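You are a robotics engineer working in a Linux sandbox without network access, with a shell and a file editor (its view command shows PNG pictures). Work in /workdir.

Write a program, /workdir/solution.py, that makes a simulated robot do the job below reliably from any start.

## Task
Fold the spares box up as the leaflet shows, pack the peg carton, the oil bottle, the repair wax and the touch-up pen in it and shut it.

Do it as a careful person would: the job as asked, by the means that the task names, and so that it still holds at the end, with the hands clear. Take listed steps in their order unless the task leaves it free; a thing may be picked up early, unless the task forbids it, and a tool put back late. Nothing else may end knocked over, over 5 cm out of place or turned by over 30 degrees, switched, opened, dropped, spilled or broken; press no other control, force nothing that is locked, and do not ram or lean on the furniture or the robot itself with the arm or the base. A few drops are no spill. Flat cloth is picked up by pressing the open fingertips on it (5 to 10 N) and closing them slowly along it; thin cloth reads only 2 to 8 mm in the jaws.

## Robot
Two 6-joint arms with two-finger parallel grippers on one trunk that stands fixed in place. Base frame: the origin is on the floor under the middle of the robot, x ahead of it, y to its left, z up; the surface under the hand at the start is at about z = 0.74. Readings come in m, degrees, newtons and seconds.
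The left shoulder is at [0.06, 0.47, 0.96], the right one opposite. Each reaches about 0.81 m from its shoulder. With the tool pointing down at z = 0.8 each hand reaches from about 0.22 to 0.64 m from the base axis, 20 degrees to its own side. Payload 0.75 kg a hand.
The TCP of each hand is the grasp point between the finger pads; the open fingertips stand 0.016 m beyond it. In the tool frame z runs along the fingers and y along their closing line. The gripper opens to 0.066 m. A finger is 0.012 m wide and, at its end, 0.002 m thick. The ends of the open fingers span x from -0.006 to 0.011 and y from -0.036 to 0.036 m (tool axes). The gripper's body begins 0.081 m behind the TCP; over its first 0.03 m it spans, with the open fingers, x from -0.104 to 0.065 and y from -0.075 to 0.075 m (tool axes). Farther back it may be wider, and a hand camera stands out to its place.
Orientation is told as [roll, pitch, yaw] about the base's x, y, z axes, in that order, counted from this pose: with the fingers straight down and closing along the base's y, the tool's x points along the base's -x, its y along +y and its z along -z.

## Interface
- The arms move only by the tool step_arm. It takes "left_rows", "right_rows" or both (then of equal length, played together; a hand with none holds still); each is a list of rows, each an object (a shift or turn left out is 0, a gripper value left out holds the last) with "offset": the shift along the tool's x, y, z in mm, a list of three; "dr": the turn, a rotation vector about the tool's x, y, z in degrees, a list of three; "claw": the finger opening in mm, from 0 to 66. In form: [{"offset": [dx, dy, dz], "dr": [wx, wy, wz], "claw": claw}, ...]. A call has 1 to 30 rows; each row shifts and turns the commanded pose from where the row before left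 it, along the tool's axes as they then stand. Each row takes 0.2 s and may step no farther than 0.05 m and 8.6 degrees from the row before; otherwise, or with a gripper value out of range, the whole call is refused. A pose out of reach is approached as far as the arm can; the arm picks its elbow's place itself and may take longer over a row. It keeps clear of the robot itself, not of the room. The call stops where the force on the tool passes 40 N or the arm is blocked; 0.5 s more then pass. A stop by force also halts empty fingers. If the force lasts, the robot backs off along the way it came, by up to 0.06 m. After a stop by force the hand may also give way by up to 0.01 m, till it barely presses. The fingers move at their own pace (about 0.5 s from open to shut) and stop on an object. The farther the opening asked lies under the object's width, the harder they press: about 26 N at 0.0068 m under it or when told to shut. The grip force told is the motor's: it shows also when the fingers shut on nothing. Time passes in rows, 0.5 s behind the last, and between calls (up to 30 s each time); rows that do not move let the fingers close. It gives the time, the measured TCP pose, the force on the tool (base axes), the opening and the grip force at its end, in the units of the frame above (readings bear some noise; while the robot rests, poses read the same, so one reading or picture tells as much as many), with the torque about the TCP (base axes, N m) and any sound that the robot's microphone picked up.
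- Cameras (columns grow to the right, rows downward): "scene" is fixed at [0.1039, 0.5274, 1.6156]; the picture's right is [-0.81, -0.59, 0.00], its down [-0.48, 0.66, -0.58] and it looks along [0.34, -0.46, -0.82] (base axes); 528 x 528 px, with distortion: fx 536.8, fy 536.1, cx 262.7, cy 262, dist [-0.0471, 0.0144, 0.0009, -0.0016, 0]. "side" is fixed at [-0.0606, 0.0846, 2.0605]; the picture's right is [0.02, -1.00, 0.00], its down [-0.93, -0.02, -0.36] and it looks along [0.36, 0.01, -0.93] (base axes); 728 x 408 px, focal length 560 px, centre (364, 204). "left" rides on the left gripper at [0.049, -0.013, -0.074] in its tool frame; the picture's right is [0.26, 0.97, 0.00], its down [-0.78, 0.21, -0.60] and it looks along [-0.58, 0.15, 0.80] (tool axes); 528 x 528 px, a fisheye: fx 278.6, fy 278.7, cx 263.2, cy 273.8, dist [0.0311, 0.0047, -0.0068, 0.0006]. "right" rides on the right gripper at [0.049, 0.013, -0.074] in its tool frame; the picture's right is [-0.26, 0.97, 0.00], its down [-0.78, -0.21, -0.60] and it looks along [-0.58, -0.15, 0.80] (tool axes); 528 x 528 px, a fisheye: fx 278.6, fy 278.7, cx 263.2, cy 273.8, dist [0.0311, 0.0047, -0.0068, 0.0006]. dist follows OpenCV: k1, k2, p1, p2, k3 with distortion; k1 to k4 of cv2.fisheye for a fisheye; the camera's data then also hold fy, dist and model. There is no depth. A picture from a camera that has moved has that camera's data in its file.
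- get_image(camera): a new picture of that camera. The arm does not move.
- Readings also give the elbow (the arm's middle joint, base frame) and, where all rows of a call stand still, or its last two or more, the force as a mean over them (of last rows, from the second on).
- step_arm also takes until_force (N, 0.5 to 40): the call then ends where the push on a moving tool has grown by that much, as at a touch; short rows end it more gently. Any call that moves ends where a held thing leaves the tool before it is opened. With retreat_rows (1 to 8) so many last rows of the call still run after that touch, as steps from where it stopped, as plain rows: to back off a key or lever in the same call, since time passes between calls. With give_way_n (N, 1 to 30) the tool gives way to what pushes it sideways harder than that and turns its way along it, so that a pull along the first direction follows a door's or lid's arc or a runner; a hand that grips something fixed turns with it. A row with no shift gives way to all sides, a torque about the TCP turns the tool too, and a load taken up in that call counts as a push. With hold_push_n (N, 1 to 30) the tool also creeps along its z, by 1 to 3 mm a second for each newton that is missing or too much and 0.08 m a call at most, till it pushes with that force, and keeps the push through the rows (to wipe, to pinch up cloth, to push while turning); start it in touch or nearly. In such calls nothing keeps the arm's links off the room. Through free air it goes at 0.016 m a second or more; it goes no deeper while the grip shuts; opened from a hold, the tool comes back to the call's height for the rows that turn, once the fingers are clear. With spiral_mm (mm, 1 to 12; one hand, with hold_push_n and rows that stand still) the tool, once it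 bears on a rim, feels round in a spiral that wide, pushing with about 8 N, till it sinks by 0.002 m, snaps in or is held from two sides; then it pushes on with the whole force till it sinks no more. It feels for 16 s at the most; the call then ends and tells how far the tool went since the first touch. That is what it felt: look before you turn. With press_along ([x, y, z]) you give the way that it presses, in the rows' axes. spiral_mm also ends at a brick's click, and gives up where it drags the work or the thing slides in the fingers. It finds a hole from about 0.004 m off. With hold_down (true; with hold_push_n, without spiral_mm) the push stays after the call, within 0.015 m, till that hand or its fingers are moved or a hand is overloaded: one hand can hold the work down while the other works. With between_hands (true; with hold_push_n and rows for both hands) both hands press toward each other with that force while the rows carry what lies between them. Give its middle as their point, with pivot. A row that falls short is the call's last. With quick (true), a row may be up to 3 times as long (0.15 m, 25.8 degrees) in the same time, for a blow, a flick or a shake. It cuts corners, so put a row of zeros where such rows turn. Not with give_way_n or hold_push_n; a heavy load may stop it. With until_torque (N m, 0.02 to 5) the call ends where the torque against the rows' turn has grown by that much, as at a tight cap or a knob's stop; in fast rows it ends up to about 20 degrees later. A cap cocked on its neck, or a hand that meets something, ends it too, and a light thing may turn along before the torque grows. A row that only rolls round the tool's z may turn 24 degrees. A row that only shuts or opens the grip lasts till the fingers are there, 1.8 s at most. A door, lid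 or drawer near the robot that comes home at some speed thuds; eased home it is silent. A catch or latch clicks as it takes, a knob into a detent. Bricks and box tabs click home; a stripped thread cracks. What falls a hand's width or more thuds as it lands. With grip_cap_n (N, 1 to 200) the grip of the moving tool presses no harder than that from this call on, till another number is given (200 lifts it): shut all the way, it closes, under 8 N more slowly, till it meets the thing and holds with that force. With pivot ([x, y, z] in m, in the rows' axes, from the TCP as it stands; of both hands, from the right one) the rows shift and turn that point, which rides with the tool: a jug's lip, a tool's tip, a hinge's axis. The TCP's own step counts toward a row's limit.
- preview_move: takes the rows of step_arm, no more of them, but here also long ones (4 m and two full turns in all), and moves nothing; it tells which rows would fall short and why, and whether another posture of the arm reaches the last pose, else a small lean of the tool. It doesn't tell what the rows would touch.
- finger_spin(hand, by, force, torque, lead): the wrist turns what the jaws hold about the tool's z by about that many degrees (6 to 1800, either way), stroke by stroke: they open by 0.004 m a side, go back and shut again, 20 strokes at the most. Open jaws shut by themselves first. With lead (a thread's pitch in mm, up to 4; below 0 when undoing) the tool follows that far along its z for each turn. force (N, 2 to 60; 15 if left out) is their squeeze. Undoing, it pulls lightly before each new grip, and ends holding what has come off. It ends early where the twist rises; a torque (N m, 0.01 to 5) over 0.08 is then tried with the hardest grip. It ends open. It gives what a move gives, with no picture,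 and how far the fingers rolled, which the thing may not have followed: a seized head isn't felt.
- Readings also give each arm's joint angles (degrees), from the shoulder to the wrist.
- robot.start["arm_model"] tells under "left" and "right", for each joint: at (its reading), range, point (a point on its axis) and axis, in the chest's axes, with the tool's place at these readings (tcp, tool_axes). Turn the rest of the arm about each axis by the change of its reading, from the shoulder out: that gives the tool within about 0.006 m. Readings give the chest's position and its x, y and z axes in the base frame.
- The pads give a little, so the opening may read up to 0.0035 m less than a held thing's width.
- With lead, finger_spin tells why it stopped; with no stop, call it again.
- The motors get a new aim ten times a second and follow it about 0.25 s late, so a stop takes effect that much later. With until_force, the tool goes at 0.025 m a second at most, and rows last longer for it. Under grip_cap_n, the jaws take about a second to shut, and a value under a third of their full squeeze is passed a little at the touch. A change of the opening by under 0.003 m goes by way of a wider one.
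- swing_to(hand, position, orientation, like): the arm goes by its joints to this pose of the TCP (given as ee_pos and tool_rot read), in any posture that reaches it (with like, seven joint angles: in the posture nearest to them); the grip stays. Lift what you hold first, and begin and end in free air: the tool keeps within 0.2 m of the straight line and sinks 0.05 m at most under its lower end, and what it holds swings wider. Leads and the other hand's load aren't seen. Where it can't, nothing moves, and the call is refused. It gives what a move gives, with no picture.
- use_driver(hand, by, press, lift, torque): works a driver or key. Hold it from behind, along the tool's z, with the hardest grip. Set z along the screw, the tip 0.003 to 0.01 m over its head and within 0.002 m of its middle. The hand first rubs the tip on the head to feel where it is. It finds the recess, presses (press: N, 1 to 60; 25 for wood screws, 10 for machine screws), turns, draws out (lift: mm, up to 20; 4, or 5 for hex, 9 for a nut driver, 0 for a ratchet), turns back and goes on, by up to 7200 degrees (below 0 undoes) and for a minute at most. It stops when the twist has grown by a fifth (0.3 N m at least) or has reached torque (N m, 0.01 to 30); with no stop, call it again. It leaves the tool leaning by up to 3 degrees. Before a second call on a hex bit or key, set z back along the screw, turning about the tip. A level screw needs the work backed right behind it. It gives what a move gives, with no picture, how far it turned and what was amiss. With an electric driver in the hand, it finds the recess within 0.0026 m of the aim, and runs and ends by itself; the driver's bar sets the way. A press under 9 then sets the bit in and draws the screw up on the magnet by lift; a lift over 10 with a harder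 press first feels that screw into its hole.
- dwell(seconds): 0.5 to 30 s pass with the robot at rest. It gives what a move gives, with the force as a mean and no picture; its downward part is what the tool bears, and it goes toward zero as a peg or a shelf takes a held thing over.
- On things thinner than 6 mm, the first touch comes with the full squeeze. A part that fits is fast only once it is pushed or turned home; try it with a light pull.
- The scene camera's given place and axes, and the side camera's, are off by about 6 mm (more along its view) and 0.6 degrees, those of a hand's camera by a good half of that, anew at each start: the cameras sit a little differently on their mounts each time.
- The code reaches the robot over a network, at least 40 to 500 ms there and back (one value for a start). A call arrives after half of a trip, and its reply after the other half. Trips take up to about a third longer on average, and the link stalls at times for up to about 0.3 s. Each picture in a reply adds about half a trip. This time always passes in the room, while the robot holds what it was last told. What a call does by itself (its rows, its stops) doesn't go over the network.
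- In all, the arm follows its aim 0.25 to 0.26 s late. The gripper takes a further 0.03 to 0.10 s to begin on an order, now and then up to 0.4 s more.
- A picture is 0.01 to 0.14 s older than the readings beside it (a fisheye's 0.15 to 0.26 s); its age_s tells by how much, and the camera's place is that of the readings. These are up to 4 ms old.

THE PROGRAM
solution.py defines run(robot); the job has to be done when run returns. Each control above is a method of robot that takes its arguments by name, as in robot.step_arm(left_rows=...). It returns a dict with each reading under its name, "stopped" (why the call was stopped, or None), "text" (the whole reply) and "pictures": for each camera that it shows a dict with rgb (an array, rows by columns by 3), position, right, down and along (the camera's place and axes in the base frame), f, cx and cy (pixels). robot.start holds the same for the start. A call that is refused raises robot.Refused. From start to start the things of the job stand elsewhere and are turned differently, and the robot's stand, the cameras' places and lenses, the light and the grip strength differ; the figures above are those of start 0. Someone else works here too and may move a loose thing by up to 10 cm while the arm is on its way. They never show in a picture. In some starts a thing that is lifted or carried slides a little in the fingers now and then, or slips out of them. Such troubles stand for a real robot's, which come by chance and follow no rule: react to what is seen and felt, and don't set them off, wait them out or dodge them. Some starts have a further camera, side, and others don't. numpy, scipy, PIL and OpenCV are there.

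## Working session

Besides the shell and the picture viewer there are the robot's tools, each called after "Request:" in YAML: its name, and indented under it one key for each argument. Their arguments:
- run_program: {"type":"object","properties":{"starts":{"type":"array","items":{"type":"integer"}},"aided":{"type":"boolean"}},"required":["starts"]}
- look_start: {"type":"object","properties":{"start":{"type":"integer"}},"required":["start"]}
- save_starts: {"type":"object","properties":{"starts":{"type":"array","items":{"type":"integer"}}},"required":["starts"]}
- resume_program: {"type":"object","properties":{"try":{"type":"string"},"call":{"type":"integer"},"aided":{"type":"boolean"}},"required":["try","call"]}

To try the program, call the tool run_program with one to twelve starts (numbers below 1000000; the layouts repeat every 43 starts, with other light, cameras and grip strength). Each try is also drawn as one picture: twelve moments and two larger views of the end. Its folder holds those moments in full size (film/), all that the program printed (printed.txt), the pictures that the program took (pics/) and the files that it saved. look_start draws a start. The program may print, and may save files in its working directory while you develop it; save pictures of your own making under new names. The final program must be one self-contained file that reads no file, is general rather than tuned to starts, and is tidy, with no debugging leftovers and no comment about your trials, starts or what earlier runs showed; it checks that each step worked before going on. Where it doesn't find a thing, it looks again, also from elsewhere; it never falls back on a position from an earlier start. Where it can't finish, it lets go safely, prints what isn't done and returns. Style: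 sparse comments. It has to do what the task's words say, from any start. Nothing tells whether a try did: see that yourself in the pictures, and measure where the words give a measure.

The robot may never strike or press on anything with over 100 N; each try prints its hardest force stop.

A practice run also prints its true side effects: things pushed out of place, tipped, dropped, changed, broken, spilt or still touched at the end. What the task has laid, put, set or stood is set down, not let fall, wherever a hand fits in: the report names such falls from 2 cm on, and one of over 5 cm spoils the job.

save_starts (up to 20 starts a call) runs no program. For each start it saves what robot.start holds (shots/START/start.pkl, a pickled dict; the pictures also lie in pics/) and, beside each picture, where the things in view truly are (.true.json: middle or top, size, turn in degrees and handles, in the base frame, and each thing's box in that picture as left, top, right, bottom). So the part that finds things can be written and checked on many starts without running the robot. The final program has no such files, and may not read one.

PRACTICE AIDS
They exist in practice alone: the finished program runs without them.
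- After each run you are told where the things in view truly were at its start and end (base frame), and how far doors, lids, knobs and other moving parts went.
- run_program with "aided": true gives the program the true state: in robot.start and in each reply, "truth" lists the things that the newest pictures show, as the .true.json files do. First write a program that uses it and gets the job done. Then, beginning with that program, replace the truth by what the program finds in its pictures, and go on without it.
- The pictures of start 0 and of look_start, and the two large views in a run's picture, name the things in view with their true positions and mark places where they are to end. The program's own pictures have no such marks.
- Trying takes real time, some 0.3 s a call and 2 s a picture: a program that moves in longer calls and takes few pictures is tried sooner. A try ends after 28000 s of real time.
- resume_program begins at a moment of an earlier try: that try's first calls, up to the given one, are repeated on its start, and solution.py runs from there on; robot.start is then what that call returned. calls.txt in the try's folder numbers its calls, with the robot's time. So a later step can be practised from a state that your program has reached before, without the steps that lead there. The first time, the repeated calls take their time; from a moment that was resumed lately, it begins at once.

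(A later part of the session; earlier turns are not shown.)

```bash
cd /workdir && sed -n 188,194p solution.py; sed -n 420,900p solution.py
```

```text
    return points[norm(points[:, :2]) < radius + 1]


SIZES = {'peg carton': (66, 44, 26), 'oil bottle': (82, 34, 26),
         'repair wax': (52, 52, 23), 'touch-up pen': (92, 19, 17)}
# The parts of each spare, with their colours. The very first colour tells it from other things.
LOOKS = {

    def swept(self, arm, steps=None):
        """What the other hand has to keep clear of."""
        steps = steps or [(arm.joints, arm.claw, arm.push)]
        return cKDTree(np.vstack([self.skin(arm, q, claw) for q, claw, _ in steps[::-2]])), 0.014

    def options(self, arm, plans, *others):
        """For each plan and wrist posture that the arm can follow: its room, its index and its steps."""
        for index, ways in enumerate(plans):
            starts = [arm.inverse(ways[0].at, ways[0].axes, arm.joints * [1, 1, 1, 0, 0, 1] + [0, 0, 0, 0, pitch, 0])
                      for pitch in (9, -9)]
            for q in {q[4]: q for q in starts if q is not None}.values():
                steps = arm.path(ways, q)
                if steps is not None:
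                    elbow, wrist = np.degrees(np.abs([step[0][[2, 4]] for step in steps]).min(0))
                    room = min(self.clearance(arm, steps, *others), (wrist - 12) * MM, (elbow - 22) / 3 * MM)
                    if room > -0.006:
                        yield room, index, steps

    def ranked(self, arm, plans, *others):
        """The plans with good room in their order, then the rest by their room."""
        tight = []
        for option in self.options(arm, plans, *others):
            if option[0] > 0.005:
                yield option
            else:
                tight.append(option)
        yield from sorted(tight, key=lambda option: -option[0])

    def reaches(self, arm, steps):
        rows, last = [], arm.command
        for q, _, push in steps[::-(len(steps) // 30 + 1)][::-1]:
            row, last = arm.row(last, q, push)
            rows.append(row)
        return 'fall short' not in self.robot.preview_move(**{f'{arm.name}_rows': rows})['text']

    def route(self, arm, goal, claw, card):
        """Waypoints to the given joint angles, over the work and past the other hand: those before the wrist has to
        pass its stretched pose, and the rest."""
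        tip = arm.aim()[0]
        end, end_axes, _ = arm.forward(goal)
        best, others = (-0.006, [], []), (self.swept(self.other(arm)), (card, 0.012))
        for height, back in itertools.product(CRUISE + np.array([-0.04, 0, 0.05, 0.1, 0.14]), (0, 0.04, 0.09)):
            over = [np.array([p[0], p[1] + back * arm.side, max(p[2], height)]) for p in (tip, end)]
            up, down = arm.path([Way(over[0])]), arm.path([Way(over[1])], goal)
            if up is None or down is None:
                continue
            first, last = up[-1][0], down[-1][0]
            flip = [np.r_[(first + last)[:4] / 2, np.sign(q[4]) * 0.35, (first + last)[5] / 2]
                    for q in (first, last) if first[4] * last[4] < 0]
            across = [Way(by_joints=q, claw=claw, pace=40) for q in [*flip, last]]
            ways = [Way(over[0]), *across, Way(end, end_axes)]
            steps = arm.path(ways)
            if steps is None:
                continue
            low = min(self.skin(arm, q, opening)[:, 2].min() for q, opening, _ in arm.path(across, first))
            room = min(self.clearance(arm, steps[1:-1], *others), low - CRUISE + 0.055)
            best = max(best, (room, ways[:len(flip)], ways[len(flip):]), key=lambda option: option[0])
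            if room > 0:
                break
        return best[1:]

    def swing(self, arm, q):
        """Go by the joints to these angles. Where that is refused, the rows that follow have to do it."""
        told = q - arm.error - arm.sag
        tip, axes, _ = arm.forward(told)
        tcp, angles = tip - axes @ TIP, Rotation.from_matrix(axes @ DOWN).as_euler('xyz', degrees=True)
        try:
            reading = self.robot.swing_to(hand=arm.name, position=tcp.tolist(), orientation=angles.tolist(),
                                          like=np.insert(np.degrees(told) * arm.senses, 2, 0).tolist())
        except self.robot.Refused:
            return
        arm.joints, arm.command = q, (tcp, axes)
        self.take(reading)

    def begin(self, arm, plans, card, *others, tries=3):
        """Bring the hand to the start of the best plan, and return the rest of that plan."""
        arm.trim = np.zeros(6)
        try:
            for _, index, steps in itertools.islice(self.ranked(arm, plans, self.swept(self.other(arm)), *others), 8):
                before, ways = self.route(arm, *steps[0][:2], card)
                if before and self.reaches(arm, arm.path(before)):
                    self.move({arm: before})
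                    self.swing(arm, ways[0].by_joints)
                elif before or not ways:
                    continue
                if self.reaches(arm, arm.path(ways) + steps):
                    self.move({arm: ways})
                    arm.learn_sag()
                    return plans[index][1:]
        except FellShort:
            if not tries:
                raise
            return self.begin(arm, plans, card, *others, tries=tries - 1)
        raise NoRoom(f'the {arm.name} hand has no free way')

    def move(self, plan, **options):
        paths = {arm: arm.path(ways) for arm, ways in plan.items()}
        if any(steps is None for steps in paths.values()):
            raise Failed('a pose is out of reach')
        count = max(map(len, paths.values())) + 2
        for first in range(0, count, 30):
            rows = {f'{arm.name}_rows': arm.rows((steps + steps[-1:] * count)[first:min(first + 30, count)])
                    for arm, steps in paths.items()}
            self.take(self.robot.step_arm(**rows, **options))

    def dwell(self, seconds):
        self.take(self.robot.dwell(seconds=seconds))

    def take(self, reading):
        for arm in self.arms:
            arm.read(reading)
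        self.heard += ' '.join(str(value) for key, value in reading.items() if 'sound' in key or 'heard' in key)
        short = [f'{key}: {value}' for key, value in reading.items() if 'out of reach' in key]
        if reading['stopped'] or short:
            for arm in self.arms:
                arm.take_over()
            raise FellShort(short[0]) if short else Failed(reading['stopped'])

    def bear_down(self, arm):
        """Go deeper till the hand feels that it presses as it should."""
        for _ in range(5):
            missing = -arm.push[2] - arm.force[2]
            if abs(missing - 0.15 * arm.push[2]) < -0.5 * arm.push[2]:
                break
            arm.trim = arm.trim - arm.forward(arm.joints)[2][:, 2] * missing / STIFFNESS
            self.move({arm: [Way(push=arm.push)]})

    def correct(self, arm, along=np.eye(3), most=6.0):
        """Take up what the fingertips lag behind their aim, as far as so many newtons explain."""
        levers = arm.forward(arm.joints)[2]
        lag = along.T @ along @ (arm.aim()[0] - arm.pose()[0])
        force = along.T @ along @ np.linalg.solve(levers.T / STIFFNESS @ levers + 1e-4 * np.eye(3), lag)
        arm.trim = arm.trim + levers @ force / max(1, norm(force) / most) / STIFFNESS


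class Picture:
    def __init__(self, name, data, arm, tones):
        self.name, self.arm, self.angles = name, arm, arm and arm.angles
        self.told = np.array(data['position']), np.column_stack([data[key] for key in ('right', 'down', 'along')])
        self.position, self.axes = self.told
        self.focal, self.centre = np.array([data['f'], data.get('fy', data['f'])]), np.array([data['cx'], data['cy']])
        self.dist, self.fisheye = np.array(data.get('dist', np.zeros(5))), data.get('model') == 'fisheye'
        self.slip = np.zeros(6)

        # The table serves as the reference for colour cast and brightness.
        rgb = cv2.GaussianBlur(np.asarray(data['rgb'], np.float32), (0, 0), 0.7) + 4
        warm, yellow = self.hues(rgb)
        table = (yellow - warm > 0.28) & (warm < 0.05) & (np.abs(yellow - 0.3) < 0.16) & (rgb[..., 1] > 45)
        if table.sum() > 2000:
            tones.append(rgb[table].mean(0))
        if tones:
            rgb *= (np.array([89.6, 100, 75.6]) / np.median(tones[:10], 0)).astype(np.float32)
        warm, yellow = self.hues(rgb)
        self.light = rgb[..., 1].copy()
        self.green = ((np.abs(warm + 0.1) < 0.13) & (np.abs(yellow - 0.32) < 0.18) & (yellow - warm > 0.23)
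                      & (self.light > 22))
        self.card = (np.abs(warm - 0.32) < 0.22) & (np.abs(yellow - 0.39) < 0.23) & (self.light > 18)
        self.white = (np.abs(warm - 0.02) < 0.1) & (np.abs(yellow) < 0.15) & (self.light > 95)
        self.colours = {'paper': (np.abs(warm - 0.02) < 0.13) & (np.abs(yellow - 0.02) < 0.17) & (self.light > 110),
                        'black': (self.light < 75) & (yellow < 0.3) & (warm < 0.28) & ~self.green,
                        'brown': warm > 0.2,
                        'blue': (warm < -0.15) & (yellow < -0.05) & (self.light > 15),
                        'amber': (warm > 0.38) & (yellow < 1.4 * warm) & (rgb[..., 0] < 150),
                        'gold': (yellow > 0.45 + warm) & (warm > 0.03),
                        'orange': (warm > 0.5) & (rgb[..., 0] > np.interp(warm, (0.55, 0.7), (140, 70)))}
        self.layers = np.dstack([rgb[..., 0] - rgb[..., 1], self.light, self.card, self.green | self.white])

    @staticmethod
    def hues(rgb):
        return np.log(rgb[..., 0] / rgb[..., 1]), np.log(rgb[..., 1] / rgb[..., 2])

    def pose(self, errors):
        """The camera's true place and axes, given the errors of its mount and of its arm's joints."""
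        position, axes = self.told
        position, axes = position + axes @ errors[:3], axes @ turn(errors[3:6])
        if not self.arm:
            return position, axes
        (told, told_axes, _), (tip, tip_axes, _) = (self.arm.forward(self.angles + e) for e in (0, errors[6:]))
        return tip + tip_axes @ told_axes.T @ (position - told), tip_axes @ told_axes.T @ axes

    def project(self, points):
        x, y, z = np.moveaxis((points - self.position) @ self.axes, -1, 0)
        k = self.dist
        if self.fisheye:
            off = np.hypot(x, y) + 1e-9
            angle = np.minimum(np.arctan2(off, z), 1.6)
            scale = angle * np.polyval([*k[::-1], 1], angle ** 2) / off
            u, v = x * scale, y * scale
        else:
            x, y = x / np.maximum(z, 0.01), y / np.maximum(z, 0.01)
            r2 = np.minimum(x * x + y * y, 1)
            scale = 1 + r2 * (k[0] + r2 * (k[1] + r2 * k[4])) + 2 * (k[2] * y + k[3] * x)
            u, v = x * scale + k[3] * r2, y * scale + k[2] * r2
        return np.stack([u, v], -1) * self.focal + self.centre

    @staticmethod
    def sample(layer, pixels):
        flat = np.zeros((-(-(pixels.size + 1) // 2000) * 1000, 2), np.float32)
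        flat[:pixels.size // 2] = pixels.reshape(-1, 2)
        values = cv2.remap(np.asarray(layer, np.float32), flat.reshape(-1, 1000, 2), None, cv2.INTER_LINEAR)
        return values.reshape(-1, *layer.shape[2:])[:pixels.size // 2].reshape(pixels.shape[:-1] + layer.shape[2:])

    def overlooks(self, points):
        return unit(self.position - points)[..., 2] > 0.6

    def shows(self, layer, points):
        return self.sample(layer, self.project(points))


def edge_samples():
    """Points along the panels' edges: panel index, place in the flat blank, and the way out."""
    rows = []
    for index, (_, _, _, outline) in enumerate(PANELS.values()):
        outline = np.c_[outline, np.zeros(len(outline))]
        for a, b in zip(outline, np.roll(outline, -1, 0)):
            out, count = np.cross(unit(b - a), UP), int(norm(b - a) / 6)
            out *= np.sign(out @ (a - outline.mean(0)))
            rows += [(index, (a + (b - a) * (i + 0.5) / count) * MM, out) for i in range(count)]
    return map(np.array, zip(*rows))


def slab(outline):
    sides = np.insert(ConvexHull(np.array(outline) * MM).equations, 2, 0, 1)
    return np.vstack([sides, [[0, 0, s, -CARD / 2 * MM] for s in (1, -1) * 3]])[:9]


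NAMES = list(PANELS)
EDGE_PANEL, EDGE_POINT, EDGE_OUT = edge_samples()
SLABS = np.array([slab(panel[3]) for panel in PANELS.values()])


def family(name):
    return [name] + [kin for child in NAMES if PANELS[child][0] == name for kin in family(child)]


class Card:
    """The box's panels in space."""

    def __init__(self, box):
        frames = box.frames()
        self.rots, self.shifts = (np.array([frames[name][k] for name in NAMES]) for k in (0, 1))

    def place(self, panel, points):
        return np.einsum('nij,nj->ni', self.rots[panel], points) + self.shifts[panel]

    def behind(self, eye, points):
        """How far beyond each point the line of sight first meets the card."""
        normals = (SLABS[..., :3] @ self.rots.transpose(0, 2, 1))
        start = (np.einsum('pki,pi->pk', normals, eye - self.shifts) + SLABS[..., 3]).astype(np.float32)
        rates = normals.astype(np.float32) @ unit(points - eye).T.astype(np.float32) + np.float32(1e-9)
        depth = -start[..., None] / rates
        enter, leave = np.where(rates < 0, depth, 0).max(1), np.where(rates > 0, depth, 9).min(1)
        return np.where(enter < leave, enter, 9).min(0) - norm(points - eye)


class Outline:
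    """The edges of the card that a picture should show, and how well it shows them at each offset."""

    def __init__(self, picture, card, reach, panels=NAMES):
        chosen = np.isin(EDGE_PANEL, [NAMES.index(name) for name in panels])
        panel, local, eye = EDGE_PANEL[chosen], EDGE_POINT[chosen].copy(), picture.position
        out, face = np.einsum('nij,nj->ni', card.rots[panel], EDGE_OUT[chosen]), card.rots[panel, :, 2]
        sight = eye - card.place(panel, local)
        local[:, 2] = -np.sign((sight * out).sum(1) * (sight * face).sum(1)) * CARD / 2 * MM
        points, along = card.place(panel, local), np.cross(face, out)
        away = unit(np.cross(along, sight))
        away *= np.sign((away * out).sum(1))[:, None]
        pixels, beyond = picture.project(points), card.behind(eye, points + 0.0025 * away)
        seen = ((card.behind(eye, points + 0.0002 * away) > 0) & (beyond > 0.006)
                & np.all((pixels > 3) & (pixels < np.array(picture.light.shape[::-1]) - 4), 1))
        self.panel, self.local, self.pixels, self.outer = panel[seen], local[seen], pixels[seen], beyond[seen] > 1
        across = unit(picture.project((points + along * MM)[seen]) - self.pixels)[:, ::-1] * [1, -1]
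        step = ((picture.project((points + away * MM)[seen]) - self.pixels) * across).sum(1)
        self.across, self.scale = across * np.sign(step)[:, None], np.abs(step)

        self.reach = 1.5 + reach * self.scale
        width = int(2 * min(self.reach.max(initial=2), 45)) + 2
        self.offsets = np.arange(-width, width + 1) / 2
        line = self.pixels[:, None] + self.across[:, None] * (np.arange(-width - 4, width + 5) / 2)[:, None]
        red, light, brown, ground = np.moveaxis(picture.sample(picture.layers, line), -1, 0)
        level = (light[:, :-8] + light[:, 8:]) / 2 + 8
        against_ground = np.maximum(red[:, 2:-6] - red[:, 6:-2], 0) / level / 0.12 * ground[:, 8:]
        against_card = np.abs(light[:, 2:-6] - light[:, 6:-2]) / level / 0.14 * brown[:, 8:]
        self.strength = np.where(self.outer[:, None], against_ground, against_card) * brown[:, :-8]
        self.covered = (brown + ground)[:, width - 2:width + 11].mean(1) < 0.6
        onward = (-sight * (points[:, 2:] - TABLE) / sight[:, 2:])[seen]
        self.steep, self.backdrop = norm(onward[:, :2]) < 0.12, (points[seen] + onward)[:, :2]

    def best(self):
        """For each sample, the offset and the strength of the likeliest edge."""
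        worth = np.tanh(self.strength) * np.maximum(1 - (self.offsets / self.reach[:, None]) ** 2 / 2, 0)
        worth[:, 1:-1] *= self.strength[:, 1:-1] >= np.maximum(self.strength[:, :-2], self.strength[:, 2:])
        around = worth[:, 2:-2].argmax(1)[:, None] + np.arange(5)
        peak = np.take_along_axis(self.strength, around, 1) ** 4 + 1e-9
        return (self.offsets[around] * peak).sum(1) / peak.sum(1), worth[:, 2:-2].max(1, initial=0)


MOUNT_SPREAD = np.array([0.003] * 3 + [0.007] * 3)
JOINT_SPREAD = np.radians([2, 1, 1, 4, 2, 3])
SLIP_SPREAD = np.array([0.0007] * 3 + [0.002] * 3)
PLACE = {'x': 30, 'y': 30, 'yaw': 10}


def nudged(box, changes):
    """The box with its place (mm, degrees) and folds changed by so much."""
    folds = {name: box.folds[name] + changes.get(name, 0) for name in NAMES}
    return box.moved(*(changes.get(key, 0) for key in PLACE)).folded(folds)


def locate(pictures, layers, thing, shift, twist):
    """The place within so many mm and degrees where each part of the thing covers the best pixels of its layer."""
    points, parts = thing.marks()
    while shift > 2:
        moves = corners(*(np.linspace(-span, span, 9) for span in (shift, shift, twist)))
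        options = [thing.moved(*move) for move in moves]
        places = np.array([points @ option.axes.T + option.at(0, 0, 0) for option in options], np.float32)
        scores = -1e-4 * norm(moves / [shift, shift, twist])
        for picture, own in zip(pictures, layers):
            blur = max(shift / 8 * MM * picture.focal[0] / norm(picture.position - thing.at(0, 0, 0)), 0.5)
            blurred = [cv2.GaussianBlur(np.float32(layer), (0, 0), blur) for layer in own]
            scores += cover(picture, blurred, places, parts)
        thing, shift, twist = options[scores.argmax()], shift / 2, twist / 2.2
    return thing


def cover(picture, layers, points, parts):
    shares = [picture.shows(layer, points[..., parts == part, :]).mean(-1) for part, layer in enumerate(layers)]
    return np.average(shares, 0, np.sqrt(np.bincount(parts)))


def card_layers(pictures):
    return [[0.3 * picture.card - picture.green - 0.3 * picture.white] for picture in pictures]


def likeliest_fold(pictures, box, name, doubt):
    def score(angle):
        option, kin = box.folded({name: angle}), family(name)
        card, points = Card(option), option.points(*set(NAMES) - set(kin))[::3]
        total = -((angle - box.folds[name]) / doubt) ** 2
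        for picture in pictures:
            edges = Outline(picture, card, 1.5, kin)
            total += np.sum((edges.best()[1] - 0.4) * ~edges.covered) - 0.3 * picture.shows(picture.green, points).sum()
        return total
    step = 1 if name in ('back', 'lid', 'front') else 2.5
    least = max(box.folds[name] - 3.5 * doubt, -15 if 'ear' in name else 0)
    return box.folded({name: max(np.arange(least, box.folds[name] + 2 * doubt, step), key=score)})


CELL = 0.004
CELLS = np.dstack(np.meshgrid(np.arange(0.12, 0.8, CELL), np.arange(-0.68, 0.58, CELL), TABLE, indexing='ij'))


def key_colour(picture, name):
    return picture.colours[next(iter(LOOKS[name]))[0]]


def spare_layers(picture, spare):
    """For each part of the spare, how well each pixel suits it. Print and stripes count as what surrounds them."""
    size = 2 * int(0.005 * picture.focal[0] / norm(picture.position - spare.at(0, 0, 20))) + 3
    masks = [np.any([picture.colours[colour] for colour in colours], 0) for colours in LOOKS[spare.name]]
    return [np.where(cv2.morphologyEx(np.uint8(mask), cv2.MORPH_CLOSE, np.ones((size, size))),
                     0.8 + 0.2 * key_colour(picture, spare.name), -1.0 * picture.green) for mask in masks]


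def match_spare(pictures, guess, shift=16, twist=25):
    """How well the pictures from above show the spare near the guess (above 0 if they do), and where."""
    pictures = [picture for picture in pictures if picture.overlooks(guess.at(0, 0, 0))]
    layers = [spare_layers(picture, guess) for picture in pictures]
    spare = locate(pictures, layers, guess, shift, twist)
    points, parts = spare.points(), spare.marks()[1]
    covers = np.array([cover(picture, own, points, parts) for picture, own in zip(pictures, layers)])
    keyed = np.array([picture.shows(key_colour(picture, spare.name), points).mean() for picture in pictures])
    return np.maximum(covers - 0.5 + 8 * np.minimum(keyed - 0.06, 0), 0).sum(), spare


def find_spare(pictures, name, allowed, guess=None):
    """The spare at its likeliest place among the allowed cells, or None."""
    votes = sum(p.shows(key_colour(p, name), CELLS + 0.014 * UP) * p.overlooks(CELLS) for p in pictures)
    votes, found = ndimage.gaussian_filter(votes, 3.5) * allowed, [(0.08, None)]
    if guess:
        worth, spare = match_spare(pictures, guess)
        found.append((worth + min(worth, 0.1), spare))
    while len(found) < 20 and votes.max() > 0.08 and max(worth for worth, _ in found) < 0.18 + 0.02 * len(pictures):
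        spot = CELLS[np.unravel_index(votes.argmax(), votes.shape)]
        votes *= norm(CELLS - spot) > 0.06
        found += [match_spare(pictures, Spare(*spot[:2], yaw, name), 30, 40) for yaw in range(0, 360, 90)]
    return max(found, key=lambda option: option[0])[1]


class Table:
    """The table's edges and what else stands on it."""

    def __init__(self, pictures, things):
        votes = sum(p.shows(p.green, CELLS) * (1 if p.arm else 0.5) for p in pictures)
        self.near = np.percentile([CELLS[column.argmax(), 0, 0] for column in (votes > 2.5).T if column.any()], 20)
        self.right = np.percentile([CELLS[0, row.argmax(), 1] for row in votes > 2.5 if row.any()], 20)
        on_top = (CELLS[..., 0] > self.near + 0.015) & (CELLS[..., 1] > self.right + 0.015)
        loose = cKDTree(np.vstack([thing.points()[:, :2] for thing in things])).query(CELLS[..., :2])[0] < 0.005
        taken = ndimage.binary_opening(on_top & (votes < 0.9) & ~loose, np.ones((5, 5)))
        white = sum(p.shows(p.white, CELLS) for p in pictures) > 2
        labels, count = ndimage.label(taken)
        depth, heights = ndimage.distance_transform_edt(taken) * CELL, np.zeros(taken.shape)
        for part in (labels == label for label in range(1, count + 1)):
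            if white[part].mean() > 0.5 and CELLS[part][:, 0].mean() > self.near + 0.35:
                heights[part] = np.minimum(2 * depth[part], 0.27)  # a leaflet, leaning back
            else:
                heights[part] = 0.09 if part.sum() * CELL ** 2 > 0.016 else 0.04
        inner = ndimage.minimum_filter(heights, 3)
        shell = [CELLS[(heights > z) & (inner < z + 0.006)] + z * UP for z in np.arange(0, 0.27, 0.005)]
        self.clutter = cKDTree(np.vstack(shell))
        self.free = ~taken & (CELLS[..., 0] > self.near) & (CELLS[..., 1] > self.right)


class Eyes:
    """Keeps track of the box, and of the errors in what the cameras and the joints tell."""

    def __init__(self, rig):
        self.rig = rig
        self.arms = {arm.name: arm for arm in rig.arms}
        self.fixed = [name for name in rig.robot.start['pictures'] if name not in self.arms]
        self.errors = {name: np.zeros(12) for name in [*self.arms, *self.fixed]}
        self.tones = {name: [] for name in self.errors}
        self.box = self.before = Box(0.4, -0.05, 0, dict.fromkeys(NAMES, 0.0))
        self.doubts = {}
        self.pictures = []
        self.brink = -np.inf

    def picture(self, name):
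        reading = self.rig.robot.get_image(camera=name)
        picture = Picture(name, reading['pictures'][name], self.arms.get(name), self.tones[name])
        self.settle(picture)
        return picture

    def settle(self, picture):
        picture.position, picture.axes = picture.pose(self.errors[picture.name] + np.r_[picture.slip, np.zeros(6)])

    def fit(self, pictures, box, spreads, reaches, calibrate=False, panels=NAMES):
        """Bring the card's edges onto those in the pictures. Spreads tell what may change, and how readily."""
        keys, cameras = list(spreads), sorted({picture.name for picture in pictures}) * calibrate
        mounts = [np.r_[MOUNT_SPREAD * (1 if name in self.arms else 2.5), JOINT_SPREAD] for name in cameras]
        spread = np.concatenate([list(spreads.values()), *[SLIP_SPREAD] * len(pictures), *mounts])
        state = np.concatenate([np.zeros(len(keys)), *[picture.slip for picture in pictures],
                                *[self.errors[name] for name in cameras]])
        slips = len(keys) + np.arange(6 * len(pictures)).reshape(-1, 6)
        errors = dict(zip(cameras, len(keys) + slips.size + np.arange(12 * len(cameras)).reshape(-1, 12)))
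        fitted = box
        for reach in reaches:
            card, varied = Card(fitted), [Card(nudged(fitted, {key: 0.01})) for key in keys]
            information, pull = np.diag(spread ** -2.0), -state / spread ** 2
            for picture, own in zip(pictures, slips):
                edges = Outline(picture, card, reach, panels)
                miss, worth = edges.best()
                points = card.place(edges.panel, edges.local)
                slope = np.stack([((picture.project(points + 1e-5 * axis) - edges.pixels) * edges.across).sum(1) / 1e-5
                                  for axis in np.eye(3)], 1)
                poses = [picture.pose(self.errors[picture.name] + step) for step in 1e-4 * np.eye(13, 12, -1)]
                motions = np.array([np.r_[position - poses[0][0], axes @ turn_between(poses[0][1], axes)]
                                    for position, axes in poses[1:]]) / 1e-4
                by_camera = -np.c_[slope, np.cross(points - picture.position, slope)] @ motions.T
                by_box = [((other.place(edges.panel, edges.local) - points) * slope).sum(1) / 0.01 for other in varied]
                columns = np.r_[:len(keys), own, errors.get(picture.name, own[:0])]
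                jacobian = np.column_stack([*by_box, by_camera[:, :6], by_camera])[:, :len(columns)]
                noise = (0.5 + (0.3 + reach / 5) * edges.scale) * np.where(edges.outer, 1, 2.5)
                weight = (worth > 0.3) * worth / (1 + (miss / (edges.reach / 2.5)) ** 2) / (2 * noise) ** 2
                information[np.ix_(columns, columns)] += jacobian.T * weight @ jacobian
                pull[columns] += jacobian.T * weight @ miss
            state = state + np.linalg.solve(information, pull)
            fitted = nudged(box, dict(zip(keys, state)))
            self.errors.update({name: state[columns] for name, columns in errors.items()})
            for picture, own in zip(pictures, slips):
                picture.slip = state[own]
                self.settle(picture)
        return fitted

    def agreement(self, pictures, box, reach):
        """The share of the box's outline that the pictures bear out, less for card that isn't there."""
        outlines = [Outline(picture, Card(box), reach) for picture in pictures]
        worth = np.concatenate([e.best()[1][e.outer & e.steep & ~e.covered & np.all(e.backdrop > self.brink, 1)]
                                for e in outlines])
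        absent = max(picture.shows(picture.green, box.points()[::3]).mean() for picture in pictures)
```

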